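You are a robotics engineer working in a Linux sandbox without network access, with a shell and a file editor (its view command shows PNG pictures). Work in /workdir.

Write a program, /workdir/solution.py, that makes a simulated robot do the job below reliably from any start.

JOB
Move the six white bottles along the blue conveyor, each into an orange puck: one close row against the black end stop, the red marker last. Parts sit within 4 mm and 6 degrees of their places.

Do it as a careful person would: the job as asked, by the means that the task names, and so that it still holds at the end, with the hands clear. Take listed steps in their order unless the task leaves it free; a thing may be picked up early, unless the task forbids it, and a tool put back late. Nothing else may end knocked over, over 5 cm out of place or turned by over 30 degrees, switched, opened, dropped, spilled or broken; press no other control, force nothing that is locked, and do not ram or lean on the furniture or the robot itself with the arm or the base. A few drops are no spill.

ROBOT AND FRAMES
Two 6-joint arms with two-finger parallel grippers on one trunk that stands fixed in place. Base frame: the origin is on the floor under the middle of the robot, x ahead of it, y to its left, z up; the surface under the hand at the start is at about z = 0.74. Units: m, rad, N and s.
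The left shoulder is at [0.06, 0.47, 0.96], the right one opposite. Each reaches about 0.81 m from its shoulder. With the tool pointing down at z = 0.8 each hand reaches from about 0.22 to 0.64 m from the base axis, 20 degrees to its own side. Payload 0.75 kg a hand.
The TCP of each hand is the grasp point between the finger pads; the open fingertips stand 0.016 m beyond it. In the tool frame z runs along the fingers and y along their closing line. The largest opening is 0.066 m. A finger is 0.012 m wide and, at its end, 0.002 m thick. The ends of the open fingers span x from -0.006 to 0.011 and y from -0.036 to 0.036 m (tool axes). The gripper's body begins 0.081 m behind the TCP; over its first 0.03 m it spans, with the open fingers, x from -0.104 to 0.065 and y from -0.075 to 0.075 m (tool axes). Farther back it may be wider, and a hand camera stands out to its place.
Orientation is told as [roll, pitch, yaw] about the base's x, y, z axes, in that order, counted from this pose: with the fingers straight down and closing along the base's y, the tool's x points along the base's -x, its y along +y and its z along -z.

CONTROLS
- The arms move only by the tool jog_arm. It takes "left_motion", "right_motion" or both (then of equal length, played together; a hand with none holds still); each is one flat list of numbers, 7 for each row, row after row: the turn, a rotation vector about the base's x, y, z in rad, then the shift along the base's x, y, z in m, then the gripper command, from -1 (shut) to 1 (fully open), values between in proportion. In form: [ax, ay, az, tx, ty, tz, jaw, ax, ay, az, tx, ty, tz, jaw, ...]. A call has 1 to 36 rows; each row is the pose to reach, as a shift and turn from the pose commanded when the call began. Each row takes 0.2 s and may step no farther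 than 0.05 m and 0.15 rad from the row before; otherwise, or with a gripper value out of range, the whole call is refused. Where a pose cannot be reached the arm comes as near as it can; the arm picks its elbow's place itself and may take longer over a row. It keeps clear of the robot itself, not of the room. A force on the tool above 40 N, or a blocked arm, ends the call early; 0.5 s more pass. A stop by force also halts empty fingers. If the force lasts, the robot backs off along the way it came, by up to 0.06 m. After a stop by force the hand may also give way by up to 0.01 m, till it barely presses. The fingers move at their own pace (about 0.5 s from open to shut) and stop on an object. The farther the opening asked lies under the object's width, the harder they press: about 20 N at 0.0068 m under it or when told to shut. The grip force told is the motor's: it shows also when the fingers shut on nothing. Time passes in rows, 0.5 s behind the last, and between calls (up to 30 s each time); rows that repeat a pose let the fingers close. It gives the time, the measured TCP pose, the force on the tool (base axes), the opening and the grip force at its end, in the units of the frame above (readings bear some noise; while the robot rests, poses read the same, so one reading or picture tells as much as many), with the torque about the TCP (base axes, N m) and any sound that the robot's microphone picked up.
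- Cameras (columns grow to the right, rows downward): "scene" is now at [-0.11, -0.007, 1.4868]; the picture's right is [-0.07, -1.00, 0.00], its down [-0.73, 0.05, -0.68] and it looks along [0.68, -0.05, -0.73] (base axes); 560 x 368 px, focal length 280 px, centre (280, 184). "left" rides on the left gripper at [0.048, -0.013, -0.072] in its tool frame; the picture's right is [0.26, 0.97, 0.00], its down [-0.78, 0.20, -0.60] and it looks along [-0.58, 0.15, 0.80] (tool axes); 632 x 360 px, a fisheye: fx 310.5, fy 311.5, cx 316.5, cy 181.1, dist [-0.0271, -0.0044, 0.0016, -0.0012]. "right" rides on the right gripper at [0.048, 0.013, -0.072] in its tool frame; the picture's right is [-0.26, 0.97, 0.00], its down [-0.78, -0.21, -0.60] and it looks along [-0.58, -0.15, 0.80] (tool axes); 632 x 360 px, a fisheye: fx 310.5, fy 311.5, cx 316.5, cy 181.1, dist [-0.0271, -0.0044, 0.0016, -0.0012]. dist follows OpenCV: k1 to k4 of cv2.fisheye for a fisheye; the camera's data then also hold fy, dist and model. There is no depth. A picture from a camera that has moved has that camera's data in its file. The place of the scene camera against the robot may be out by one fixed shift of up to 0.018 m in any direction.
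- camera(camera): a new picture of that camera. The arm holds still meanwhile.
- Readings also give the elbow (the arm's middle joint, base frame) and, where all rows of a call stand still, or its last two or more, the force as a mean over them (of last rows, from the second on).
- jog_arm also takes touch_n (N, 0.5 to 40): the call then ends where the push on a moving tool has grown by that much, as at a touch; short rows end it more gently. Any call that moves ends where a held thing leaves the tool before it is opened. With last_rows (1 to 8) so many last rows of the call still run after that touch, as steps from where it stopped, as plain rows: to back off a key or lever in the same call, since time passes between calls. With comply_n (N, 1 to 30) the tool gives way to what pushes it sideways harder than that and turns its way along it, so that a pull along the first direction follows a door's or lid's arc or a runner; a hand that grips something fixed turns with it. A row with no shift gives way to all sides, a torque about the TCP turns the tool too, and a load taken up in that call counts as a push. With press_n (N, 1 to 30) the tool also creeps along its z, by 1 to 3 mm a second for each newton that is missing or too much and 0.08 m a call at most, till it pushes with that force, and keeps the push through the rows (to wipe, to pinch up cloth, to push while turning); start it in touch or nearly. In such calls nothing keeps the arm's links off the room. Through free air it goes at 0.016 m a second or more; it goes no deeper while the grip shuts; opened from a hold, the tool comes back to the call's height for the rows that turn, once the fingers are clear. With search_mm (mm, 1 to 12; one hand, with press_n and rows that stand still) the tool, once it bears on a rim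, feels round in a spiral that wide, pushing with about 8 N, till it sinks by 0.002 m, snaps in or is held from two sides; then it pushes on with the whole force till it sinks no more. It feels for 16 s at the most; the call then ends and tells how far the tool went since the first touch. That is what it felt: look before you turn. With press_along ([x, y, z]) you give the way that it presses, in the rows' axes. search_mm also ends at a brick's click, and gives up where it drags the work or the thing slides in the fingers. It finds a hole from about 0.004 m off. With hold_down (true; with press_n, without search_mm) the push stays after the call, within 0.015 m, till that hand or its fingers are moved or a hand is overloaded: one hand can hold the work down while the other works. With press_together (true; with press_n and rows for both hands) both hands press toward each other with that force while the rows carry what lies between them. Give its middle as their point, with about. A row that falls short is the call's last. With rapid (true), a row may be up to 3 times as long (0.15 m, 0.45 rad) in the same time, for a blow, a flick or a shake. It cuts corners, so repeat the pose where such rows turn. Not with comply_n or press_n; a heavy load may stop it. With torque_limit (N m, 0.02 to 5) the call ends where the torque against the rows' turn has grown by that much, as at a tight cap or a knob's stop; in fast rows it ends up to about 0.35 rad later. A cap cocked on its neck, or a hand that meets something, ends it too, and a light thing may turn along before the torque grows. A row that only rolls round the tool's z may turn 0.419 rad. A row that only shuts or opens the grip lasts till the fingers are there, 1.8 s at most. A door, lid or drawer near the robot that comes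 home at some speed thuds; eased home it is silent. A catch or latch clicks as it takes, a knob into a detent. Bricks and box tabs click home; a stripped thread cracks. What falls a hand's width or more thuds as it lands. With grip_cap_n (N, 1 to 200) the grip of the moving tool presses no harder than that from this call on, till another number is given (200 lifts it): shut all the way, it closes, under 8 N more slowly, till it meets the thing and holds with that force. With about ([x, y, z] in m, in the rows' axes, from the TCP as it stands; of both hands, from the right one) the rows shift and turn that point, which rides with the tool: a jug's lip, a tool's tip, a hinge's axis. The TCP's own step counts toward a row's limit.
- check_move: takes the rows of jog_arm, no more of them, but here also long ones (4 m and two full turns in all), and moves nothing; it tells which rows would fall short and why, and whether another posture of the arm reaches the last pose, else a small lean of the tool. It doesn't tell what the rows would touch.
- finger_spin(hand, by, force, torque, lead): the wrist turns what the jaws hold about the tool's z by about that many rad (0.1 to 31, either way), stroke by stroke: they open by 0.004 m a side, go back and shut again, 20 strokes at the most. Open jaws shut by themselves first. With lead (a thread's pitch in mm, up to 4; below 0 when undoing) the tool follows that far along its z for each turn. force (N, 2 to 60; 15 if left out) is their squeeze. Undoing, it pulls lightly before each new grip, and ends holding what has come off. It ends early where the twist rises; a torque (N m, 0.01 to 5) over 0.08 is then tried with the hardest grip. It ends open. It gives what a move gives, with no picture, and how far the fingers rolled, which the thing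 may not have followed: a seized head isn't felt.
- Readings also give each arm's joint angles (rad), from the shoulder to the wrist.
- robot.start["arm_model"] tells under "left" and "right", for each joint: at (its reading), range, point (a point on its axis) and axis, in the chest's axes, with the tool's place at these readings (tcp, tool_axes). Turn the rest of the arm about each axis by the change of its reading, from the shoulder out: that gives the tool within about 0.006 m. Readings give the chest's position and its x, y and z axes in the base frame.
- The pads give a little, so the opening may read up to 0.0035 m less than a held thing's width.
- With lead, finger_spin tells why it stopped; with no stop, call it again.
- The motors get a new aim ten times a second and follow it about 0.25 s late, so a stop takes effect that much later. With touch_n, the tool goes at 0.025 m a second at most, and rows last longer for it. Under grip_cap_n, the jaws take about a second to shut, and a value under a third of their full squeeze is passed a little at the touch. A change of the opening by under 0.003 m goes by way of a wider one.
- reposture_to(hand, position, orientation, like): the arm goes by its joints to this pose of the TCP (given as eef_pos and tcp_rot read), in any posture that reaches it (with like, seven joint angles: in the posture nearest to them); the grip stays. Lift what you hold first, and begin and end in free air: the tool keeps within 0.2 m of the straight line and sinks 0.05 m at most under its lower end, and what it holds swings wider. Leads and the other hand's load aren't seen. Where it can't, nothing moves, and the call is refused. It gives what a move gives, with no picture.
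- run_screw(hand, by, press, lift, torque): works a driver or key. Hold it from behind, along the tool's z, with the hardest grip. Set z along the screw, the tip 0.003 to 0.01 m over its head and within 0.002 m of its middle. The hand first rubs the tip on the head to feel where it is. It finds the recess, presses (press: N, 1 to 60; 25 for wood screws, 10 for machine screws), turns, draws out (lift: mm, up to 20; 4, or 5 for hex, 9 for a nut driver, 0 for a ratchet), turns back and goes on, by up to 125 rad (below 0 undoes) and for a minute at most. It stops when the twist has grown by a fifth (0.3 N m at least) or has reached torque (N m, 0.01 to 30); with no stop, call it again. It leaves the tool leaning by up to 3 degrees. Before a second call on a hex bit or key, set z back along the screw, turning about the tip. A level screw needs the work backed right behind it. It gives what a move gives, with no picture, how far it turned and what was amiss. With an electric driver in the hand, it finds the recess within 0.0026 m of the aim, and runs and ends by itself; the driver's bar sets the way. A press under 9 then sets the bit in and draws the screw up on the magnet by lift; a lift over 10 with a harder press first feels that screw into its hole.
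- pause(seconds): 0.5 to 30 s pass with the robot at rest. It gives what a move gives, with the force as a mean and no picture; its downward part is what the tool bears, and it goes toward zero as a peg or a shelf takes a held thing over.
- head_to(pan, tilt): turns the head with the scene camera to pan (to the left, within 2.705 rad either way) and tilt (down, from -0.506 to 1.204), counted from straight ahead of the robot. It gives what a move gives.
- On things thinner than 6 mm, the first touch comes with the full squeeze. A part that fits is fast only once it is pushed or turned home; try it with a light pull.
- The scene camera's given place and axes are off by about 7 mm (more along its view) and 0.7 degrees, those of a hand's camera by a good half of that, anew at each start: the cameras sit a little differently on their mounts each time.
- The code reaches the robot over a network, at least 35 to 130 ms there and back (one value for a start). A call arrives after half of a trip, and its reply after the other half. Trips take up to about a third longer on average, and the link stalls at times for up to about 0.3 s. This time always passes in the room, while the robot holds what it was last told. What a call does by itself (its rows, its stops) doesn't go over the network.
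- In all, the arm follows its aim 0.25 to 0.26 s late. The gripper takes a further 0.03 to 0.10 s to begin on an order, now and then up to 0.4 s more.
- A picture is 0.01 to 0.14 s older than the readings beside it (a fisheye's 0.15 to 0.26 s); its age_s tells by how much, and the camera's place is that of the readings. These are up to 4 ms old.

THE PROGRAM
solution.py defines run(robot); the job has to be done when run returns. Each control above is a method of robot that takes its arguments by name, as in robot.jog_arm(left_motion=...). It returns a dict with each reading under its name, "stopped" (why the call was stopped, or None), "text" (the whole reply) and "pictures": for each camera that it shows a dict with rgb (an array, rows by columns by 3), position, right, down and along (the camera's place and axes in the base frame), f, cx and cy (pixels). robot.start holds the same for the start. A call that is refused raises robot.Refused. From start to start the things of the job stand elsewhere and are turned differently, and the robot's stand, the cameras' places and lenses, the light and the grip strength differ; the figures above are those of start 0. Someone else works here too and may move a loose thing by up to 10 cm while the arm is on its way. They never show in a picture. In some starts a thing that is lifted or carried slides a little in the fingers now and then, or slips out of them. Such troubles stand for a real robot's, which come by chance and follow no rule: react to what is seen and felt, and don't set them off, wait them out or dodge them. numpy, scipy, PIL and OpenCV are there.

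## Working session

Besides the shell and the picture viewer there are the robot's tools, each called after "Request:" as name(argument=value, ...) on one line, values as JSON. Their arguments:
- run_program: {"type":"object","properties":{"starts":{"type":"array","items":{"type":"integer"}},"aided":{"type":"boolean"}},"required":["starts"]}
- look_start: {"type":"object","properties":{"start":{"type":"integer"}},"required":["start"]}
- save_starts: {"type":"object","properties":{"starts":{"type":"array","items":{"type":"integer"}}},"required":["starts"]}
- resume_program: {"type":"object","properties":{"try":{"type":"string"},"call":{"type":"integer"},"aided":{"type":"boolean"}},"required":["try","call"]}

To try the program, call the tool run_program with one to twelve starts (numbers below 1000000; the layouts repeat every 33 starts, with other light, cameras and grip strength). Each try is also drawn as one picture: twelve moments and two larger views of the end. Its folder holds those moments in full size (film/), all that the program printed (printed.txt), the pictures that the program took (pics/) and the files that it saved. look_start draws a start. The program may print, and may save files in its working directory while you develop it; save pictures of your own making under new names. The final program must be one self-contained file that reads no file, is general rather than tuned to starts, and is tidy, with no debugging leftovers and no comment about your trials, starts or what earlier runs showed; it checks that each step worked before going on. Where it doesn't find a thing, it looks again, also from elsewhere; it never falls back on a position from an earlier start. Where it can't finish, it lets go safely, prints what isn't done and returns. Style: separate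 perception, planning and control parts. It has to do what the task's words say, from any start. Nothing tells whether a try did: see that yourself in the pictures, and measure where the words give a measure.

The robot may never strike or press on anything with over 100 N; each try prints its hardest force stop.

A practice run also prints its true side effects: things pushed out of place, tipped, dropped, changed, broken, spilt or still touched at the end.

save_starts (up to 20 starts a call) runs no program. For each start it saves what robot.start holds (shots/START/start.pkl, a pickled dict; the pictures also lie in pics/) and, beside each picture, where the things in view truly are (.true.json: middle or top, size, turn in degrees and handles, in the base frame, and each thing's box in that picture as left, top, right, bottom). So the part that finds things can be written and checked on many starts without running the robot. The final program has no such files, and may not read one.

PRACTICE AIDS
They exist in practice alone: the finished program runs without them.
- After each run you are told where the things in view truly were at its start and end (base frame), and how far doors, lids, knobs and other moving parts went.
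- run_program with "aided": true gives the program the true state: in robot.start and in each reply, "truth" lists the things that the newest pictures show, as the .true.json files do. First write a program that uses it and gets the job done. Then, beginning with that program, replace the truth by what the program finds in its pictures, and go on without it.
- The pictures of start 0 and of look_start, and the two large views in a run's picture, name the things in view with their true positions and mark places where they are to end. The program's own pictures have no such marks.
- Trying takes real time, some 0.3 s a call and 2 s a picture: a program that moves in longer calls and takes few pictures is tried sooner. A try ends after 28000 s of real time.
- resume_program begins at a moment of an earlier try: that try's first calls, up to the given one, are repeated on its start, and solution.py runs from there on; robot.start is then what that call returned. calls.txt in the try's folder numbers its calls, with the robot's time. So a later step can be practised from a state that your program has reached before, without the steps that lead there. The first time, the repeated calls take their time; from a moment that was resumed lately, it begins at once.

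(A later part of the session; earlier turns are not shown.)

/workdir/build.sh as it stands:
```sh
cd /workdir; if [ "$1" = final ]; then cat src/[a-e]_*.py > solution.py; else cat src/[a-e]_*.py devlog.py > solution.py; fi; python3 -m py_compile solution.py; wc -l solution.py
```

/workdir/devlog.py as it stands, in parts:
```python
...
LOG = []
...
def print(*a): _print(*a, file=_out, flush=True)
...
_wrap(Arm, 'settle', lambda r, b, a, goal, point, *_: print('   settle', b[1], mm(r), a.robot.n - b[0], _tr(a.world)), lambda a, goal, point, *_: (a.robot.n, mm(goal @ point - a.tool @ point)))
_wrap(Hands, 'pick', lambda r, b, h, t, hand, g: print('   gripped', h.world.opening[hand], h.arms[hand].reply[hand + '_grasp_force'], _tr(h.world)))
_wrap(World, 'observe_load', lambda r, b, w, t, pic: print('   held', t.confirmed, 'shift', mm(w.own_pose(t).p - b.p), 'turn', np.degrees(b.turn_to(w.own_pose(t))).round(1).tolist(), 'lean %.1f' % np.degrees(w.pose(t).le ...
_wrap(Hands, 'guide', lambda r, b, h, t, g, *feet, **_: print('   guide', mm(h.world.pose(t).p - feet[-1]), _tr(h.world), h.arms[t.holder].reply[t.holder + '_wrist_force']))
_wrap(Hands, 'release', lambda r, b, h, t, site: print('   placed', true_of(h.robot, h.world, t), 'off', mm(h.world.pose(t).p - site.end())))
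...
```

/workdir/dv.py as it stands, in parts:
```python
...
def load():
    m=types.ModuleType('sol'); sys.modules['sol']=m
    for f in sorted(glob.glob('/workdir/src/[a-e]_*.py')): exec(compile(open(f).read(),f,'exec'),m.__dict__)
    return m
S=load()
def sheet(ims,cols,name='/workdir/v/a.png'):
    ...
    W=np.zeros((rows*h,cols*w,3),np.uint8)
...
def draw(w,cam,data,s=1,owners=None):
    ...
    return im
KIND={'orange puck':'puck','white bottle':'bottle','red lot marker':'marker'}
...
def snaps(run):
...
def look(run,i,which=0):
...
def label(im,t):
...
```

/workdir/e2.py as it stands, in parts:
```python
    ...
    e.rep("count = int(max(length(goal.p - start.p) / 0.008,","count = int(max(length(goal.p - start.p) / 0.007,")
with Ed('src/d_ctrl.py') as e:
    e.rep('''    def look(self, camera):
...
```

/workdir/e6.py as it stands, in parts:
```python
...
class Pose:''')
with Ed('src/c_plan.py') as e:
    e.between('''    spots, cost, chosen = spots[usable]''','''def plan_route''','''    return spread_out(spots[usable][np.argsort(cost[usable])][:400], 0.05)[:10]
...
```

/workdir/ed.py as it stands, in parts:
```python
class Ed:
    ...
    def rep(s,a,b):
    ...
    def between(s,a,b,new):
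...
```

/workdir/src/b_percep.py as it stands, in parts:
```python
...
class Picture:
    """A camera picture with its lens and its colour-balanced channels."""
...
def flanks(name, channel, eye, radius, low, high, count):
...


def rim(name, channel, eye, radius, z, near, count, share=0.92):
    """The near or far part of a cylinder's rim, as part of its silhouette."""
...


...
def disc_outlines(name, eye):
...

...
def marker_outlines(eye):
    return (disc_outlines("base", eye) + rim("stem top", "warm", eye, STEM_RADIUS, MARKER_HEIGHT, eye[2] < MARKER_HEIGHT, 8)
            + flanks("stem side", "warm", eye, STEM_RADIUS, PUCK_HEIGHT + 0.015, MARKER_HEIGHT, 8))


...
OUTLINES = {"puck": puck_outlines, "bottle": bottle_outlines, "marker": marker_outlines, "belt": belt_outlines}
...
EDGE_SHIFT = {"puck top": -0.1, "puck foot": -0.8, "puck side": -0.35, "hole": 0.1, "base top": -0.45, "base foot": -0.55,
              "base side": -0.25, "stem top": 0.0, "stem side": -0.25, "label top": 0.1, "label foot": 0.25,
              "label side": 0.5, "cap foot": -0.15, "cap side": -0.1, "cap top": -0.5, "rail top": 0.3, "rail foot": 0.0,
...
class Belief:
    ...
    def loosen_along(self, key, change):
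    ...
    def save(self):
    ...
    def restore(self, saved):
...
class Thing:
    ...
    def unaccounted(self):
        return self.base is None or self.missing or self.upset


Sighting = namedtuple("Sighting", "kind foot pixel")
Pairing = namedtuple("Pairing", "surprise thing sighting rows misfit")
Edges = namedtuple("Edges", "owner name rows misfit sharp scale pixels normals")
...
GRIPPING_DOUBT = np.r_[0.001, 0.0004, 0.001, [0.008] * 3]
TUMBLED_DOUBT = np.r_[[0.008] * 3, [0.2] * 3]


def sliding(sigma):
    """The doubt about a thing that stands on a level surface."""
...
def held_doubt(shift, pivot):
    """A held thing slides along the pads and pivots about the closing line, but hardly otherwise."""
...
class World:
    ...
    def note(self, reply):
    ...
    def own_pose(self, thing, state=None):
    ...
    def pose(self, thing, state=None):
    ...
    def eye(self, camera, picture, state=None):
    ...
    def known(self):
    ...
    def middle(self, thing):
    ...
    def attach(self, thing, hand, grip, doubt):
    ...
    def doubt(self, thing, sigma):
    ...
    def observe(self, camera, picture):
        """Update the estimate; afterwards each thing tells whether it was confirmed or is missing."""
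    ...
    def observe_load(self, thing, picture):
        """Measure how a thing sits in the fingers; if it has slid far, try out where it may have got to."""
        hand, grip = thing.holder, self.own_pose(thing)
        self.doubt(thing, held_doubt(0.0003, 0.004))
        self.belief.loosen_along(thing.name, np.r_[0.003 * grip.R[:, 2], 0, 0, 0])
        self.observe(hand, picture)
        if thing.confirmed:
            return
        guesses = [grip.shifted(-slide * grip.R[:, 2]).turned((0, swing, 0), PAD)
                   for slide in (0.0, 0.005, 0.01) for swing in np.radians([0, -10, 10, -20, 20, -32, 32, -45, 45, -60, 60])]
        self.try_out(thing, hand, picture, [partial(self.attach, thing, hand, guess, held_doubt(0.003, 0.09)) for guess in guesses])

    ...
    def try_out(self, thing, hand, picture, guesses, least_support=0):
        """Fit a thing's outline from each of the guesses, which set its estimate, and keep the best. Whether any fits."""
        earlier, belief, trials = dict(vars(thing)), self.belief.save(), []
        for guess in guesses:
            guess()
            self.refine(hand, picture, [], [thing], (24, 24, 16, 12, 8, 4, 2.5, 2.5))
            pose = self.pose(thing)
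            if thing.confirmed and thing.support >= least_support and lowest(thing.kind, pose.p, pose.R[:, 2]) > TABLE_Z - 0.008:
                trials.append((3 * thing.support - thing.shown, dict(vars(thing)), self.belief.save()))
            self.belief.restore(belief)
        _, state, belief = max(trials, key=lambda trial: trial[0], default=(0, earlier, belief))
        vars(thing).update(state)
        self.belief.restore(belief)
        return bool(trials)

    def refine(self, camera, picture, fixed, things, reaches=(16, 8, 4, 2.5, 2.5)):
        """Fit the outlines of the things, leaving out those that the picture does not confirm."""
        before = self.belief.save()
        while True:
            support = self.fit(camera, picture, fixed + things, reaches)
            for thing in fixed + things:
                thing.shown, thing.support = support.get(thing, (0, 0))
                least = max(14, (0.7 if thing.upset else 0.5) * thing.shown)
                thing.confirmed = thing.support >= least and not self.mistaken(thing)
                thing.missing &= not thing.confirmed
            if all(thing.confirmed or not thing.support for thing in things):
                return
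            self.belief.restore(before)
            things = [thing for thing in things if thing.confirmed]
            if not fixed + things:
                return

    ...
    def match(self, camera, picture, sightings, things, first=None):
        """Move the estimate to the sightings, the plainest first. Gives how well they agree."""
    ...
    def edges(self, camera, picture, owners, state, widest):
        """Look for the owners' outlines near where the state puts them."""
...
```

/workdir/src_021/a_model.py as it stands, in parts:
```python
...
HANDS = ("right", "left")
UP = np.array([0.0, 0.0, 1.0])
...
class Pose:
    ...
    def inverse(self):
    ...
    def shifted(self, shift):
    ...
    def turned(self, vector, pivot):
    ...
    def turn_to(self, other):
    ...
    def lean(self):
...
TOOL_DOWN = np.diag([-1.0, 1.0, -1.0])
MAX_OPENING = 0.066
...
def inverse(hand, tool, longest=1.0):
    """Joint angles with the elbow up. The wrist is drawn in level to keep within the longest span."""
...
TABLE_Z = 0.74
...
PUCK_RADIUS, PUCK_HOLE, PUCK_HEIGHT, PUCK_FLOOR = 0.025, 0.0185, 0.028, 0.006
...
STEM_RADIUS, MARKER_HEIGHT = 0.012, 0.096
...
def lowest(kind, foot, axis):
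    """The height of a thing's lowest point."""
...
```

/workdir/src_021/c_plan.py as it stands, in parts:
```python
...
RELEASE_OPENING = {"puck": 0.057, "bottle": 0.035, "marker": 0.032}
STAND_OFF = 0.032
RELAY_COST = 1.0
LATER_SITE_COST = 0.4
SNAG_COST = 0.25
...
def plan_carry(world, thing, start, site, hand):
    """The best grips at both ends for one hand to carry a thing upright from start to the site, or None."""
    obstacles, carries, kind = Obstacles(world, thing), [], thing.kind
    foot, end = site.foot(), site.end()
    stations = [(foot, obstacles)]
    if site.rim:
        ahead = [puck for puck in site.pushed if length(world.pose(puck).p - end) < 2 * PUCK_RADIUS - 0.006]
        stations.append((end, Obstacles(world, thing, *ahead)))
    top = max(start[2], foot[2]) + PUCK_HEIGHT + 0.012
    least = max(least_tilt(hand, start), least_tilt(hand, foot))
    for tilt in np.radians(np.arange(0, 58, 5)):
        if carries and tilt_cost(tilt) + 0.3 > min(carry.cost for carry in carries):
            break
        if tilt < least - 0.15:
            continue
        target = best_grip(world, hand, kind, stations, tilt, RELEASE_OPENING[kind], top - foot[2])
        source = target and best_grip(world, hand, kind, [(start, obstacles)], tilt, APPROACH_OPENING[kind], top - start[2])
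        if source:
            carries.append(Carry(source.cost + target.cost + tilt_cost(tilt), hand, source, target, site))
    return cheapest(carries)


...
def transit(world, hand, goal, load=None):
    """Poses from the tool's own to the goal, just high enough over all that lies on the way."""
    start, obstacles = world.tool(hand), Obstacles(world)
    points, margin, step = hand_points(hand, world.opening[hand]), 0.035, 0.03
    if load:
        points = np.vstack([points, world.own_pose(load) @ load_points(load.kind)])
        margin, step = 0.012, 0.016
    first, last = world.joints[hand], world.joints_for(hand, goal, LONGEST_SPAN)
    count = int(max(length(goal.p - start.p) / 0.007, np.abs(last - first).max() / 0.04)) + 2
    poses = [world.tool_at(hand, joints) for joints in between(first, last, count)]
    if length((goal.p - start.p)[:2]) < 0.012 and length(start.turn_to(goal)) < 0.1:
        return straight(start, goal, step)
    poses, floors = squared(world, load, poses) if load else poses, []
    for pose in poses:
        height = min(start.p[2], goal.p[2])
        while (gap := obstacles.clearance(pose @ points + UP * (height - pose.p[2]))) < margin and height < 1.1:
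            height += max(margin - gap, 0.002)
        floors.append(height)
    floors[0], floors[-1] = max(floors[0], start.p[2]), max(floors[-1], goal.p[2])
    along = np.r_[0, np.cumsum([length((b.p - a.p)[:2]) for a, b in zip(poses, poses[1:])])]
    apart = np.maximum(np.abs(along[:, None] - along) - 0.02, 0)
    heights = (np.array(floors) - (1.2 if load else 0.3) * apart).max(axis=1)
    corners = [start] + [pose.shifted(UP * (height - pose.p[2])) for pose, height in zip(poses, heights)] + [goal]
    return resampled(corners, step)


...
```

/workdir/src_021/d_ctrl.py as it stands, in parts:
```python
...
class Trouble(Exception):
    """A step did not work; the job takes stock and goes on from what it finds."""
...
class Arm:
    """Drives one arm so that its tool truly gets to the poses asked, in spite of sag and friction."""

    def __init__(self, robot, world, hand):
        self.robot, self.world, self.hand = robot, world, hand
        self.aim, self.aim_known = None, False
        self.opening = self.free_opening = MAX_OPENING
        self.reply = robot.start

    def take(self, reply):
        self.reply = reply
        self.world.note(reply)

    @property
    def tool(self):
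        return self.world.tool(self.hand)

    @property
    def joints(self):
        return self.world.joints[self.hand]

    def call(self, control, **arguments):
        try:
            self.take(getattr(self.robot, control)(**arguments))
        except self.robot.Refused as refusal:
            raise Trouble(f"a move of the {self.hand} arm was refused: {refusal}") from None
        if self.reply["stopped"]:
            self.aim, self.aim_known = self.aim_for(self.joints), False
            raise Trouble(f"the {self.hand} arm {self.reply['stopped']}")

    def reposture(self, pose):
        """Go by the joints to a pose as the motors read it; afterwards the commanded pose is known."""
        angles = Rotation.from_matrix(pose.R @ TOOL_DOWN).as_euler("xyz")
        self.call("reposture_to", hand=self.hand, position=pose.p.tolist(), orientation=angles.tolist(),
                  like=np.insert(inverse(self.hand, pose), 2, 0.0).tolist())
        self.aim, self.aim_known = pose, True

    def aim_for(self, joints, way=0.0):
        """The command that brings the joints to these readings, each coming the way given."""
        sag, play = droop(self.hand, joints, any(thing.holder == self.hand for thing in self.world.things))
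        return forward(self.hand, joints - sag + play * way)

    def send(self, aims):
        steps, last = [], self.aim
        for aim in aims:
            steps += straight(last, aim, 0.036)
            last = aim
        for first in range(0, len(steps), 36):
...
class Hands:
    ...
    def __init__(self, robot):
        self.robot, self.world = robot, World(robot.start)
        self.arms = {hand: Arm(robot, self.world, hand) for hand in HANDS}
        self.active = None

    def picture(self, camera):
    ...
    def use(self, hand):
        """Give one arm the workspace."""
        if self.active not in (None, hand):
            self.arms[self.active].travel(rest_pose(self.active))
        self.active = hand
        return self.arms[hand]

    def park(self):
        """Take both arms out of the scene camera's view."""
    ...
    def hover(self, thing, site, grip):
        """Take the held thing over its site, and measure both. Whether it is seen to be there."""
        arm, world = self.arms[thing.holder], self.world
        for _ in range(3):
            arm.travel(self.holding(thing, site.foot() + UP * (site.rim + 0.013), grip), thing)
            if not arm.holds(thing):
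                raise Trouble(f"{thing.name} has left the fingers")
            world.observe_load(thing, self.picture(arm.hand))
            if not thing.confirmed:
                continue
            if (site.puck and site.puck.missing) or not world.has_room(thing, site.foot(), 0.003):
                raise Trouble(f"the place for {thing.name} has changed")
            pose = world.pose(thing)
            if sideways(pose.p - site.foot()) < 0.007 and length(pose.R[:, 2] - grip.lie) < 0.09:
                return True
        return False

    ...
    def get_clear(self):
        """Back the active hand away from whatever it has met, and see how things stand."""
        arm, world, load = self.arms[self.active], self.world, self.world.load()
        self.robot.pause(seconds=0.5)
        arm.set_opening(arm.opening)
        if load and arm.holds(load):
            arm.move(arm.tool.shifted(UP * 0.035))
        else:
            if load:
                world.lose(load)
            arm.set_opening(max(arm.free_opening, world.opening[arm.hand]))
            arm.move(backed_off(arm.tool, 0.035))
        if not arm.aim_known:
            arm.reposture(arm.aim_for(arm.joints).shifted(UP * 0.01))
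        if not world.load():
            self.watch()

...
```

```bash
cd /workdir && python3 - <<'EOF'
from ed import Ed
with Ed('src/d_ctrl.py') as e:
    e.between('''    def __init__(self, robot, world, hand):''','''    @property
    def tool(self):''','''    def __init__(self, robot, world, hand, referenced):
        self.robot, self.world, self.hand = robot, world, hand
        self.aim, self.referenced = None, referenced
        self.opening = self.free_opening = MAX_OPENING

''')
    e.between('''    def call(self, control''','''    def aim_for(''','''    def call(self, control, **arguments):
        """Use a control. A move that is cut short leaves the commanded poses of both arms in doubt."""
        try:
            reply = getattr(self.robot, control)(**arguments)
        except self.robot.Refused as refusal:
            raise Trouble(f"a move of the {self.hand} arm was refused: {refusal}") from None
        self.world.note(reply)
        if reply["stopped"] or any("out of reach" in key for key in reply):
            self.aim = self.aim_for(self.joints)
            self.referenced.clear()
            raise Trouble(f"the {self.hand} arm {reply['stopped'] or 'fell short'}")

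    def reposture(self, pose):
        """Go by the joints to a pose as the motors read it; afterwards the commanded pose is known."""
        angles = Rotation.from_matrix(pose.R @ TOOL_DOWN).as_euler("xyz")
        self.call("reposture_to", hand=self.hand, position=pose.p.tolist(), orientation=angles.tolist(),
                  like=np.insert(inverse(self.hand, pose), 2, 0.0).tolist())
        self.aim = pose
        self.referenced.add(self.hand)

    def reference(self):
        """Make sure that the commanded pose is known."""
        if self.hand not in self.referenced:
            self.reposture(self.aim_for(self.joints).shifted(UP * 0.01))

''')
    e.rep('''        self.arms = {hand: Arm(robot, self.world, hand) for hand in HANDS}
''','''        referenced = set()
        self.arms = {hand: Arm(robot, self.world, hand, referenced) for hand in HANDS}
''')
    e.rep('''        self.active = hand
        return self.arms[hand]
''','''        self.active = hand
        self.arms[hand].reference()
        return self.arms[hand]
''')
    e.rep('''        if not arm.aim_known:
            arm.reposture(arm.aim_for(arm.joints).shifted(UP * 0.01))
''','''        arm.reference()
''')
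with Ed('devlog.py') as e:
    e.rep("h.arms[hand].reply[hand + '_grasp_force'], ","")
    e.rep(", h.arms[t.holder].reply[t.holder + '_wrist_force']",", LOG[-1][2].get(t.holder + '_wrist_force')")
EOF
grep -n "reply\|aim_known" src/*.py | head -20; python3 snap.py 021_start34
```

```text
src/a_model.py:170:def read_tool(reply, hand):
src/a_model.py:171:    R = Rotation.from_euler("xyz", reply[hand + "_tcp_rot"]).as_matrix() @ TOOL_DOWN
src/a_model.py:172:    return Pose(reply[hand + "_eef_pos"], R)
src/b_percep.py:435:    def note(self, reply):
src/b_percep.py:437:            self.joints[hand] = inverse(hand, read_tool(reply, hand))
src/b_percep.py:438:            self.opening[hand] = reply[hand + "_opening"]
src/d_ctrl.py:45:            reply = getattr(self.robot, control)(**arguments)
src/d_ctrl.py:48:        self.world.note(reply)
src/d_ctrl.py:49:        if reply["stopped"] or any("out of reach" in key for key in reply):
src/d_ctrl.py:52:            raise Trouble(f"the {self.hand} arm {reply['stopped'] or 'fell short'}")
done
021_start34 79 306 307
```

```bash
cd /workdir && cat > t29.py <<'EOF'
from dv import *
run='021_start34'; ims=[]
for i in (252,254):
    w,cam,data,truth=look(run,i); t=w.load(); pic=S.Picture(data); hand=cam
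    w.observe(cam,pic); print(i,'plain',t.confirmed,t.support,t.shown)
    grip=w.own_pose(t); bel=w.belief.save(); earlier=dict(vars(t))
    tr=min((x for x in truth if x['name']=='white bottle'),key=lambda x:np.linalg.norm(w.tool(hand).p-x['centre']))
    print(tr, w.tool(hand).p, np.degrees(np.arccos(-w.tool(hand).R[2,2])))
    for slide in (0,0.005,0.01):
      for swing in [0,-10,10,-20,20,-32,32,-45,45,-60,60]:
        g=grip.shifted(-slide*grip.R[:,2]).turned((0,np.radians(swing),0),S.PAD)
        w.attach(t,hand,g,S.held_doubt(0.003,0.09)); w.refine(hand,pic,[],[t],(24,24,16,12,8,4,2.5,2.5))
        if t.support>8: print(slide,swing,t.confirmed,t.support,t.shown,np.degrees(grip.turn_to(w.own_pose(t)))[1].round(),((w.middle(t)-tr['centre'])*1000).round())
        w.belief.restore(bel)
    ims.append(label(data['rgb'].copy(),i))
sheet(ims,2)
EOF
python3 t29.py; python3 tr.py 021_start34 249 256 | cut -c1-200
```

```text
252 plain False 12 39
{'name': 'white bottle', 'centre': [0.595, -0.033, 0.875], 'size': [0.035, 0.035, 0.096], 'yaw': -127.0, 'tilt': 25, 'foot_top_z': [0.821, 0.929]} [ 0.6 -0.   0.9] 44.43437251628254
0 0 False 13 38 0.0 [21.  3. 13.]
0 -10 False 13 38 -10.0 [27.  5. 13.]
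0 10 False 13 38 10.0 [15.  1. 13.]
0 -20 False 12 40 -20.0 [33.  7. 15.]
0 20 False 12 35 20.0 [ 9. -1. 15.]
0 -32 False 21 68 -32.0 [40. 10. 18.]
0 32 False 14 36 32.0 [ 2. -3. 18.]
0 -45 False 23 70 -45.0 [46. 12. 23.]
0 -60 False 23 64 -60.0 [52. 13. 31.]
0 60 False 13 39 60.0 [-10.  -7.  32.]
0.005 0 False 18 42 0.0 [21.  3.  8.]
0.005 -10 False 20 43 -10.0 [28.  6.  8.]
0.005 10 False 12 36 10.0 [14.  1.  8.]
0.005 -20 False 21 48 -20.0 [35.  8. 10.]
0.005 20 False 12 36 20.0 [ 7. -1. 10.]
0.005 -32 False 20 68 -32.0 [42. 10. 14.]
0.005 32 False 10 32 32.0 [-0. -4. 14.]
0.005 -45 False 20 68 -45.0 [50. 13. 20.]
0.005 45 False 14 34 45.0 [-8. -6. 20.]
0.005 -60 True 37 71 -58.0 [53. 14. 22.]
0.005 60 False 19 39 60.0 [-14.  -8.  29.]
0.01 0 False 17 42 0.0 [21.  3.  3.]
0.01 -10 False 19 43 -10.0 [29.  6.  3.]
0.01 10 True 22 36 3.0 [17.  3. -0.]
0.01 -20 False 20 43 -20.0 [36.  8.  5.]
0.01 20 True 21 35 5.0 [17.  3. -1.]
0.01 -32 False 18 52 -32.0 [45. 11.  9.]
0.01 32 True 18 32 22.0 [ 2. -3.  2.]
0.01 -45 False 22 68 -45.0 [53. 14. 16.]
0.01 45 False 10 32 45.0 [-11.  -7.  17.]
0.01 -60 True 38 71 -58.0 [54. 14. 21.]
0.01 60 False 10 38 60.0 [-18.  -9.  27.]
254 plain False 22 70
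{'name': 'white bottle', 'centre': [0.435, -0.155, 0.896], 'size': [0.035, 0.035, 0.096], 'yaw': -123.0, 'tilt': 40, 'foot_top_z': [0.844, 0.949]} [ 0.5 -0.1  0.9] 13.739377873614805
0 0 True 26 28 -1.0 [28.  7. -8.]
0 -10 False 9 10 -10.0 [39. 10. -5.]
0 10 True 45 72 5.0 [24.  5. -5.]
0 -20 False 16 55 -20.0 [46. 12. -4.]
0 20 True 43 55 32.0 [ 7. -0. -3.]
0 -32 False 16 56 -32.0 [54. 15. -1.]
0 32 True 43 55 32.0 [ 7. -0. -3.]
0 -45 False 15 54 -45.0 [63. 18.  4.]
0 45 True 45 55 33.0 [ 7. -0. -3.]
0 -60 False 21 60 -60.0 [71. 21. 12.]
0 60 True 47 55 34.0 [ 6. -0. -3.]
0.005 0 True 25 28 -1.0 [28.  7. -9.]
0.005 10 True 40 72 5.0 [23.  5. -9.]
0.005 -20 False 14 54 -20.0 [48. 13. -9.]
0.005 20 True 43 55 32.0 [ 7. -0. -3.]
0.005 -32 False 15 54 -32.0 [57. 16. -6.]
0.005 32 True 45 55 33.0 [ 7. -0. -3.]
0.005 -45 False 21 58 -45.0 [66. 19.  0.]
0.005 45 True 45 55 33.0 [ 7. -0. -3.]
0.005 -60 False 16 59 -60.0 [75. 22. 10.]
0.005 60 True 46 55 34.0 [ 6. -0. -3.]
0.01 0 True 43 71 3.0 [ 25.   6. -11.]
0.01 -10 False 9 10 -10.0 [ 40.  11. -15.]
0.01 10 True 42 72 5.0 [ 23.   5. -10.]
0.01 -20 False 13 54 -20.0 [ 49.  13. -14.]
0.01 20 True 44 55 32.0 [ 7. -0. -3.]
0.01 -32 False 19 57 -32.0 [ 59.  17. -10.]
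0.01 32 True 45 55 33.0 [ 7. -0. -3.]
0.01 -45 False 26 58 -45.0 [69. 20. -3.]
0.01 45 True 46 55 33.0 [ 7. -0. -3.]
0.01 -60 False 16 57 -60.0 [79. 23.  7.]
0.01 60 True 46 55 34.0 [ 6. -0. -3.]
249 jog_a r 7 [ 27.6  18.9 -31.7] [-0.2  0.  -0.6] tcp [446.  116.3 836.9] F [-8.9, -13.4, 1.6] o 0.0421 [('w', [458, 108, 788], 0), ('r', [409, 254, 788], 0)] 
250 jog_a r 3 [0. 0. 0.] [0. 0. 0.] tcp [447.2 116.  837.4] F [-6.3, -13.5, 2.2] o 0.0269 [('w', [459, 108, 788], 0), ('r', [409, 254, 788], 0)] 
251 jog_a r 20 [ 160.9 -146.7  106.5] [  0.8  -0.7 -28.8] tcp [605.8 -24.1 939.2] F [-14.7, -12.7, -2.0] o 0.0269 [('w', [595, -32, 875], 25), ('o', [617, -42, 816], 0)] 
252 camera right
253 jog_a r 30 [-134.9 -117.1   -4.1] [-19.1  56.2  -4.3] tcp [ 475.2 -143.2  944.7] F [-5.6, -3.5, -1.9] o 0.0269 [('w', [435, -155, 896], 40), ('o', [615, -164, 816], 0)] 
254 camera right
255 jog_a r 16 [82.8 66.4 10.3] [ 10.  -32.    2.2] tcp [560.8 -80.2 952.9] F [-2.6, -3.2, -0.6] o 0.0269 [('w', [553, -84, 887], 7), ('o', [615, -112, 816], 0)] 
256 camera right
```

View /workdir/v/a.png

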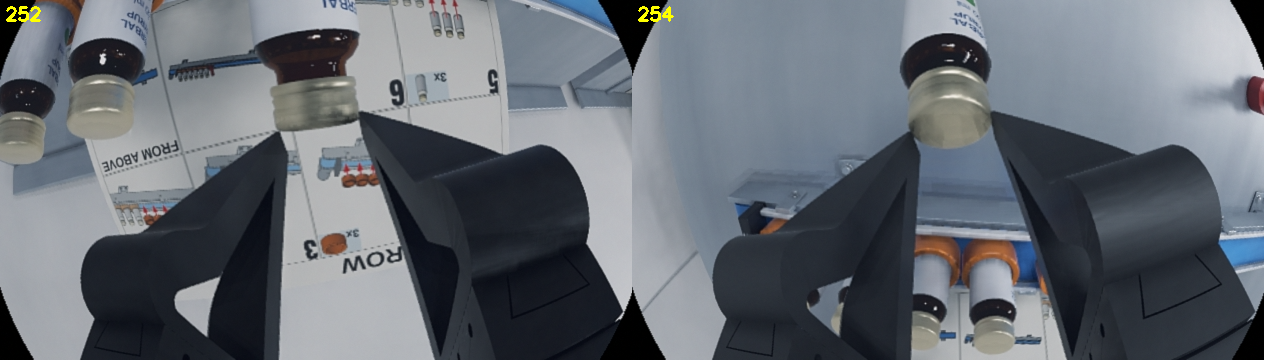

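```bash
cd /workdir && cat > t30.py <<'EOF'
import re,glob,numpy as np
n=0
for d in sorted(glob.glob('runs/01[0-8]_*')+glob.glob('runs/02*')):
    try: L=open(d+'/out.txt').read().split('\n')
    except: continue
    kind=None
    for i,l in enumerate(L):
        m=re.match(r'\d+ (puck|bottle|marker)',l)
        if m: kind=m.group(1); plan=l
        if l.startswith('   held') and 'gripped' in L[i-2] and 'RIGHT' not in ''.join(L[max(0,i-6):i]):
            s,t=[eval(x) for x in re.findall(r'\[[^\]]*\]',l)[:2]]; n+=1
            if np.linalg.norm(s)>4.5 or 'False' in l: print(d[5:],L[i-1].split()[0],kind,plan.split("'")[1],plan.split('[')[-1][:12],l[8:120])
print(n)
EOF
python3 t30.py
```

```text
012_start5 146 puck right 62.0, -43.0, True shift [3.6, -0.3, 9.9] turn [0.1, -4.4, -0.0] lean 4.6 true [565, -207, 831] t4 err [-2.2, -2.4, 0.0]
016_start19 61 bottle left -61.0, 15.0] True shift [0.3, 0.6, 6.8] turn [-0.2, -0.0, 0.1] lean 0.2 true [332, -32, 790] t0 err [4.3, 6.6, 1.5]
017_start7 506 puck left -56.0, 50.0] True shift [2.3, -0.0, -4.1] turn [-0.0, 6.9, 0.0] lean 1.7 true [573, -68, 890] t178 err [2.5, 2.1, 1.9]
018_start12 344 puck right 46.0, 15.0]) True shift [2.4, 0.9, 5.8] turn [-0.4, -0.0, 0.1] lean 0.1 true [565, -99, 831] t3 err [0.9, -2.1, 3.1]
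018_start12 484 bottle right 56.0, 20.0]) True shift [5.2, -0.8, -1.0] turn [0.7, 0.5, -0.2] lean 0.9 true [563, -110, 878] t13 err [2.8, -0.6, 9.4]
021_start34 59 bottle left -53.0, 20.0] True shift [-3.4, 1.0, -2.9] turn [-0.5, 0.2, 0.2] lean 0.7 true [422, -31, 800] t1 err [2.2, 3.1, 0.8]
021_start34 144 puck right -19.0, 35.0] True shift [9.7, -0.0, 9.0] turn [0.0, 1.3, -0.0] lean 1.5 true [612, -141, 828] t1 err [2.1, 2.9, 0.6]
021_start34 240 bottle left -42.0, -0.0] True shift [1.6, 0.1, 5.1] turn [0.1, 0.2, -0.0] lean 0.2 true [457, 108, 794] t0 err [-0.2, 2.2, 1.2]
021_start34 252 bottle right 18.0, 45.0]) True shift [-76.5, 0.2, 31.1] turn [-0.0, -58.4, 0.0] lean 57.9 true [595, -33, 875] t25 err [54.2, 14.5, 21.4]
021_start35 143 puck right 68.0, -0.0]) True shift [0.2, -0.0, 5.2] turn [-0.1, -0.3, -0.0] lean 0.4 true [565, -214, 834] t0 err [-2.9, 4.7, -0.4]
021_start40 299 bottle right 37.0, 10.0]) True shift [42.1, 0.6, -4.1] turn [-0.1, 27.6, 0.0] lean 28.2 true [548, -220, 878] t28 err [5.6, -3.7, 1.1]
021_start41 47 puck right 46.0, 15.0]) True shift [0.6, 0.0, 10.3] turn [0.0, -0.2, -0.0] lean 0.2 true [615, -200, 830] t0 err [2.8, 5.3, -0.4]
021_start41 94 bottle left -57.0, 10.0] True shift [-0.4, 0.6, 6.1] turn [-0.3, -0.1, 0.0] lean 0.3 true [381, -31, 792] t0 err [1.0, 3.8, 0.5]
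984
```

```bash
cd /workdir && (python3 snap.py 021_start40 021_start36 > /dev/null &  python3 snap.py 021_start41 021_start38 >/dev/null; wait) ; cat > t31.py <<'EOF'
from dv import *
res={}
for run in ('021_start34','021_start40','021_start36','021_start41','021_start38'):
    for i,cam,_ in snaps(run):
        w,cam,data,truth=look(run,i); t=w.load()
        if t is None: continue
        w.observe(cam,S.Picture(data))
        tilt=np.degrees(np.arccos(abs(w.own_pose(t).R[2,2])))
        res.setdefault(t.kind,[]).append((t.support/max(t.shown,1),t.shown,tilt))
        if t.support<0.7*t.shown: print(run,i,t.kind,t.support,t.shown,round(tilt))
for k,v in res.items():
    v=np.array(v); print(k,len(v),np.percentile(v[:,0]*100,[1,5,10,50]),np.percentile(v[:,1],[1,5,50]))
EOF
python3 t31.py
```

```text
021_start34 144 puck 11 52 35
021_start34 252 bottle 12 39 45
021_start34 254 bottle 22 70 13
021_start34 287 marker 14 23 50
021_start34 291 marker 16 23 50
021_start40 299 bottle 15 66 9
021_start40 304 bottle 32 46 37
021_start40 489 marker 26 38 29
021_start40 537 marker 26 38 30
021_start36 309 marker 14 31 50
puck 42 [43.4 77.  79.2 89.1] [51. 51. 53.]
bottle 100 [30.7 79.4 80.9 92.3] [38. 46. 59.]
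marker 34 [50.3 65.8 68.8 76. ] [23.  26.2 36.5]
```

```bash
cd /workdir && cat > t32.py <<'EOF'
from dv import *
ims=[]
for run,i in (('021_start34',287),('021_start36',309),('021_start40',489),('021_start34',144)):
    w,cam,data,truth=look(run,i); t=w.load(); w.observe_load(t,S.Picture(data))
    print(t.support,t.shown,[(e.name,len(e.sharp),int((e.sharp&(abs(e.misfit)<2)).sum())) for e in w.edges(cam,S.Picture(data),[t],w.belief.mean,2.5)])
    ims.append(label(draw(w,cam,data,2,[t])[:460,300:1000],i))
sheet(ims,2)
EOF
python3 t32.py; grep -A22 -E "^[0-9]+ marker.*right" runs/021_start36/out.txt | cut -c1-200
```

```text
14 23 [('base top', 5, 5), ('stem top', 7, 1), ('stem side', 7, 5), ('stem side', 4, 3)]
19 30 [('base top', 10, 8), ('base side', 1, 1), ('stem top', 7, 0), ('stem side', 7, 5), ('stem side', 5, 5)]
26 38 [('base top', 12, 12), ('base side', 2, 2), ('base side', 3, 3), ('stem top', 8, 0), ('stem side', 5, 3), ('stem side', 8, 6)]
49 54 [('puck top', 14, 14), ('puck foot', 12, 12), ('puck side', 4, 4), ('puck side', 4, 4), ('hole', 20, 15)]
```

View /workdir/v/a.png

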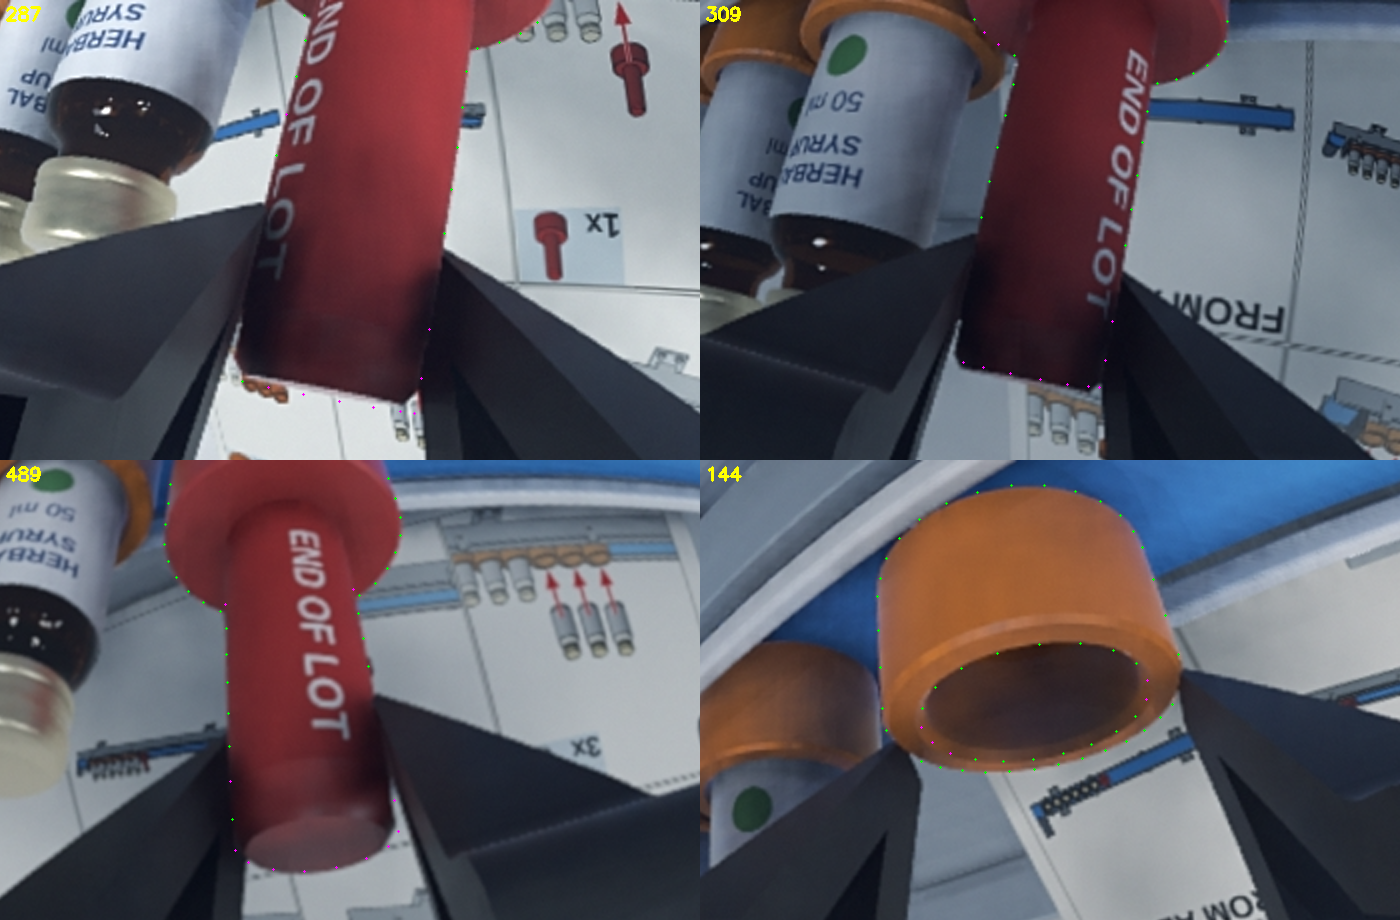

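```bash
cd /workdir && cat > t33.py <<'EOF'
from dv import *
def outl(ch,n):
    def f(eye):
        return (S.disc_outlines("base", eye) + S.rim("stem top", ch, eye, S.STEM_RADIUS, S.MARKER_HEIGHT, eye[2] < S.MARKER_HEIGHT, 8)
            + S.flanks("stem side", "warm", eye, S.STEM_RADIUS, S.PUCK_HEIGHT + 0.015, S.MARKER_HEIGHT, n))
    return f
for ch,n in (('warm',8),('any',8),('any',12)):
    S.OUTLINES['marker']=outl(ch,n); res={'held':[],'hand':[],'scene':[]}; mis={k:[] for k in res}; E={k:[] for k in res}
    for run in ('021_start34','021_start40','021_start36','021_start41','021_start38'):
        for i,cam,_ in snaps(run):
            w,cam,data,truth=look(run,i); t=w.marker
            if t.base is None and cam!='scene': continue
            if not t.holder and cam!='scene' and i%3: continue
            pic=S.Picture(data)
            if t.holder: w.doubt(t, S.held_doubt(0.0003, 0.004)); w.belief.loosen_along(t.name, np.r_[0.003 * w.own_pose(t).R[:, 2], 0, 0, 0])
            w.observe(cam,pic)
            k='held' if t.holder else 'scene' if cam=='scene' else 'hand'
            if t.shown<14: continue
            res[k].append((t.support/t.shown,t.support))
            for e in w.edges(cam,pic,[t],w.belief.mean,2.5):
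                if e.name=='stem top': mis[k]+=list(e.misfit[e.sharp])
    for k,v in res.items():
        v=np.array(v); print(ch,n,k,len(v),np.percentile(v[:,0]*100,[0,5,20,50]),np.percentile(v[:,1],[0,5,50]),len(mis[k]),'%.2f %.2f'%(np.mean(mis[k]),np.std(mis[k])))
EOF
python3 t33.py 2>&1 | grep -v Warn
```

```text
warm 8 held 34 [41.9 65.8 70.7 76. ] [13.  15.3 27.5] 83 -0.21 0.91
warm 8 hand 46 [65.7 80.6 89.1 95.3] [14. 17. 37.] 220 -0.30 0.63
warm 8 scene 5 [ 98.2  98.6  99.6 100. ] [55.  55.2 56. ] 40 -0.08 0.12
any 8 held 34 [83.3 84.2 86.5 89.2] [20.  22.3 32. ] 219 -0.26 1.13
any 8 hand 46 [65.7 80.6 90.  95.3] [14. 17. 37.] 222 -0.28 0.60
any 8 scene 5 [ 98.2  98.6  99.6 100. ] [55.  55.2 56. ] 40 -0.08 0.13
any 12 held 34 [84.1 85.7 88.  90.4] [24.  26.9 38. ] 222 -0.30 1.17
any 12 hand 46 [58.5 75.4 90.4 96.1] [14.  17.  42.5] 222 -0.28 0.60
any 12 scene 5 [ 98.4  98.8  99.7 100. ] [63.  63.2 64. ] 40 -0.08 0.13
```

```bash
cd /workdir && python3 - <<'EOF'
from ed import Ed
with Ed('src/b_percep.py') as e:
    e.rep('''    return (disc_outlines("base", eye) + rim("stem top", "warm", eye''','''    return (disc_outlines("base", eye) + rim("stem top", "any", eye''')
    e.rep("PUCK_HEIGHT + 0.015, MARKER_HEIGHT, 8))","PUCK_HEIGHT + 0.015, MARKER_HEIGHT, 11))")
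    e.rep('"stem top": 0.0,','"stem top": -0.2,')
    e.rep('''        if thing.confirmed:
            return
        guesses = [grip''','''        if thing.confirmed and thing.support >= CLEAR_SHARE * thing.shown:
            return
        guesses = [grip''')
    e.rep("for slide in (0.0, 0.005, 0.01) for swing in np.radians([0, -10, 10, -20, 20, -32, 32, -45, 45, -60, 60])]",
          "for slide in (0.0, 0.005, 0.009, 0.013) for swing in np.radians([0, -10, 10, -20, 20, -32, 32, -45, 45, -60, 60])]")
    e.rep("(0.7 if thing.upset else 0.5) * thing.shown","(CLEAR_SHARE if thing.upset else FAIR_SHARE) * thing.shown")
    e.rep("trials.append((3 * thing.support - thing.shown,","trials.append((thing.support - FAIR_SHARE * thing.shown,")
    e.rep('''TUMBLED_DOUBT = np.r_[[0.008] * 3, [0.2] * 3]
''','''TUMBLED_DOUBT = np.r_[[0.008] * 3, [0.2] * 3]
# How much of an outline has to lie on edges of the picture.
FAIR_SHARE, CLEAR_SHARE = 0.5, 0.7
''')
with Ed('src/c_plan.py') as e:
    e.rep("margin, step = 0.012, 0.016","margin, step = CARRY_GAP, 0.016")
    e.rep("STAND_OFF = 0.032\n","STAND_OFF = 0.032\nCARRY_GAP = 0.019\n")
    e.rep("top = max(start[2], foot[2]) + PUCK_HEIGHT + 0.012","top = max(start[2], foot[2]) + PUCK_HEIGHT + CARRY_GAP")
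with Ed('src/d_ctrl.py') as e:
    e.rep("UP * (site.rim + 0.013)","UP * (site.rim + CARRY_GAP + 0.001)")
EOF
cat > t34.py <<'EOF'
from dv import *
for run,i in (('021_start34',252),('021_start34',254),('021_start34',144),('021_start34',240),('021_start40',299),('021_start40',304),('021_start41',47),('021_start41',94),('021_start36',309)):
    w,cam,data,truth=look(run,i); t=w.load(); g=w.own_pose(t); t0=time.time(); w.observe_load(t,S.Picture(data))
    tr=min((x for x in truth if KIND.get(x['name'])==t.kind),key=lambda x:np.linalg.norm(w.tool(cam).p-x['centre']))
    print(run,i,t.kind,t.confirmed,t.support,t.shown,'lean %.0f'%np.degrees(w.pose(t).lean()),tr['tilt'],((w.middle(t)-tr['centre'])*1000).round(),round(time.time()-t0,1))
EOF
python3 t34.py
```

```text
021_start34 252 bottle True 22 36 lean 4 25 [17.  3. -0.] 3.4
021_start34 254 bottle True 47 55 lean 34 40 [ 6. -0. -3.] 3.7
021_start34 144 puck True 49 54 lean 1 1 [2. 3. 1.] 3.3
021_start34 240 bottle True 51 65 lean 0 0 [-0.  2.  1.] 0.6
021_start40 299 bottle True 32 46 lean 28 28 [ 6. -4.  1.] 3.8
021_start40 304 bottle True 35 54 lean 13 6 [11. -4. -1.] 3.6
021_start41 47 puck True 46 52 lean 0 0 [ 3.  5. -1.] 0.7
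021_start41 94 bottle True 58 63 lean 0 0 [1. 4. 0.] 0.8
021_start36 309 marker True 29 34 lean 0 0 [-3.  1.  1.] 0.7
```

```bash
cd /workdir && python3 - <<'EOF'
from ed import Ed
with Ed('src/b_percep.py') as e:
    e.rep('''            if thing.confirmed and thing.support >= least_support and lowest(thing.kind, pose.p, pose.R[:, 2]) > TABLE_Z - 0.008:
''','''            if thing.clear() and thing.support >= least_support and lowest(thing.kind, pose.p, pose.R[:, 2]) > TABLE_Z - 0.008:
''')
    e.rep('''        if thing.confirmed and thing.support >= CLEAR_SHARE * thing.shown:
''','''        if thing.clear():
''')
    e.rep('''        return self.base is None or self.missing or self.upset
''','''        return self.base is None or self.missing or self.upset

    def clear(self):
        return self.confirmed and self.support >= CLEAR_SHARE * self.shown
''')
EOF
python3 t34.py; sed -n '/^    def hover/,/^    def guide/p' src/d_ctrl.py; grep -A30 -E "^[0-9]+ marker.*right" runs/021_start43/out.txt | grep -v look | cut -c1-260; grep -E "ROW|SHIFT" runs/021_start42/out.txt runs/021_start38/out.txt | cut -c1-260
```

```text
021_start34 252 bottle False 13 40 lean 1 25 [21.  3. 13.] 3.8
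021_start34 254 bottle True 47 55 lean 34 40 [ 6. -0. -3.] 4.1
021_start34 144 puck True 49 54 lean 1 1 [2. 3. 1.] 3.5
021_start34 240 bottle True 51 65 lean 0 0 [-0.  2.  1.] 0.6
021_start40 299 bottle False 15 66 lean 1 28 [22.  8.  9.] 4.0
021_start40 304 bottle True 32 46 lean 1 6 [ 1. -4. -0.] 4.0
021_start41 47 puck True 46 52 lean 0 0 [ 3.  5. -1.] 0.7
021_start41 94 bottle True 58 63 lean 0 0 [1. 4. 0.] 0.8
021_start36 309 marker True 29 34 lean 0 0 [-3.  1.  1.] 0.8
    def hover(self, thing, site, grip):
        """Take the held thing over its site, and measure both. Whether it is seen to be there."""
        arm, world = self.arms[thing.holder], self.world
        for _ in range(3):
            arm.travel(self.holding(thing, site.foot() + UP * (site.rim + CARRY_GAP + 0.001), grip), thing)
            if not arm.holds(thing):
                raise Trouble(f"{thing.name} has left the fingers")
            world.observe_load(thing, self.picture(arm.hand))
            if not thing.confirmed:
                continue
            if (site.puck and site.puck.missing) or not world.has_room(thing, site.foot(), 0.003):
                raise Trouble(f"the place for {thing.name} has changed")
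            pose = world.pose(thing)
            if sideways(pose.p - site.foot()) < 0.007 and length(pose.R[:, 2] - grip.lie) < 0.09:
                return True
        return False

    def guide(self, thing, grip, *feet, step):
293 marker [400.7, 80.0, 740.0] -> ('right', [565.2, -57.0, 802.0], -63.0, 0.56, [58.0, 30.0], [9.0, 30.0])
   settle [-0.2, 0.5, 0.5] [-0.2, 0.5, 0.5] 0 
   gripped 0.0231 27.8 true [401, 79, 788] t0 err [0.2, 1.1, 0.0]
   held True shift [0.6, 0.4, -1.6] turn [-0.2, 0.2, 0.1] lean 0.4 true [563, -58, 875] t0 err [1.2, 0.3, 0.4]
   guide [-0.1, -1.4, -0.5] true [564, -58, 868] t0 err [1.3, -0.4, -0.5] [1.9, 0.9, 1.7]
   settle [0.1, 1.4, 0.5] [-1.1, 0.0, 3.2] 2 true [565, -57, 865] t0 err [1.4, -0.3, -0.2]
   guide [1.0, -1.5, -1.6] true [565, -59, 853] t0 err [1.2, 0.5, -0.0] [2.6, 2.6, 1.7]
   guide [-0.0, 0.6, 2.0] true [564, -62, 854] t0 err [1.2, -0.5, 0.0] [13.2, 13.5, -1.7]
   held True shift [0.2, 0.1, -0.1] turn [-0.0, -0.0, 0.0] lean 0.2 true [564, -62, 854] t0 err [0.9, -0.3, 0.1]
   settle [0.3, -0.9, -3.1] [-0.2, -0.7, -2.9] 1 true [564, -63, 854] t0 err [1.2, 0.5, -0.1]
   placed true [566, -60, 850] t0 err [0.3, 0.4, -0.0] off [1.1, 3.5, -0.0]
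   ROW [[-0.2, 0.8], [-0.4, 0.4], [-1.1, 0.1], [0.3, 1.5], [-1.3, 0.9], [-0.1, 1.2], [0.8, 3.6]] [[1.0, 0.3], [1.1, 0.1], [-0.4, -0.1], [1.5, 1.5], [0.3, 0.5], [0.8, 1.2]]
318 SHIFT marker ('right', 0.93)
   settle [1.1, -0.7, 0.4] [1.1, -0.7, 0.4] 0 
   gripped 0.023 27.8 true [567, -59, 850] t1 err [-1.0, 0.8, -0.0]
   guide [0.0, 1.8, 1.1] true [566, -62, 853] t0 err [-0.9, 0.7, 0.1] [14.5, 14.8, -0.9]
   held True shift [-1.0, -0.2, -0.5] turn [0.3, -0.0, -0.1] lean 0.2 true [566, -62, 853] t0 err [-0.2, 0.8, 0.9]
   settle [-0.8, -1.7, -2.9] [-0.8, -0.0, -3.1] 2 true [566, -63, 853] t1 err [-0.3, 0.4, 1.1]
   placed true [565, -63, 850] t0 err [1.0, 1.6, -0.0] off [0.8, 1.8, 0.0]
runs/021_start42/out.txt:   ROW [[-0.5, -0.3], [-1.1, 0.8], [0.2, 0.7], [-0.4, 0.8], [0.1, 1.4], [0.1, 1.3], [1.9, 2.2]] [[1.0, -0.3], [0.1, 0.7], [1.0, -0.0], [-0.5, 0.9], [0.4, 0.7], [0.9, 0.4]]
runs/021_start42/out.txt:294 SHIFT marker ('right', 0.6)
runs/021_start42/out.txt:   ROW [[-0.5, -0.3], [-1.0, 0.8], [0.3, 0.7], [-0.4, 0.7], [0.1, 1.2], [-0.1, 0.3], [0.3, 0.7]] [[1.1, -0.3], [0.2, 0.7], [1.1, 0.0], [-0.5, 0.9], [0.4, 0.6], [0.9, -0.4]]
runs/021_start38/out.txt:   ROW [[0.8, -0.7], [-0.9, 0.9], [-0.0, 0.4], [-0.0, 0.6], [0.6, 1.4], [1.1, 1.0], [-1.4, 2.2]] [[1.1, -0.5], [-0.1, 0.4], [0.4, -0.3], [0.7, -0.1], [1.7, 0.9], [1.9, 1.6]]
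runs/021_start38/out.txt:413 SHIFT marker ('right', 0.89)
runs/021_start38/out.txt:   ROW [[0.7, -0.6], [-0.9, 1.0], [-0.1, 0.6], [-0.0, 0.8], [0.6, 1.8], [1.2, 1.3], [1.1, 2.1]] [[1.2, -0.4], [-0.1, 0.4], [0.4, -0.2], [0.7, 0.2], [1.8, 1.2], [1.9, 1.9]]
runs/021_start38/out.txt:435 SHIFT bottle 4 ('right', 0.2)
runs/021_start38/out.txt:   ROW [[0.8, -0.6], [-0.8, 1.1], [-0.0, 0.6], [-0.0, 0.9], [0.6, 1.5], [1.7, 0.9], [1.1, 2.2]] [[1.1, -0.4], [-0.2, 0.5], [0.4, -0.2], [0.7, 0.2], [1.7, 0.9], [2.9, 0.4]]
runs/021_start38/out.txt:456 SHIFT bottle 4 ('right', 0.18)
runs/021_start38/out.txt:   ROW [[0.8, -0.7], [-0.9, 1.0], [-0.1, 0.4], [-0.0, 0.7], [0.6, 1.4], [0.8, 1.0], [1.0, 2.0]] [[1.1, -0.4], [-0.2, 0.4], [0.4, -0.3], [0.7, 0.0], [1.6, 0.8], [0.6, 1.0]]
```

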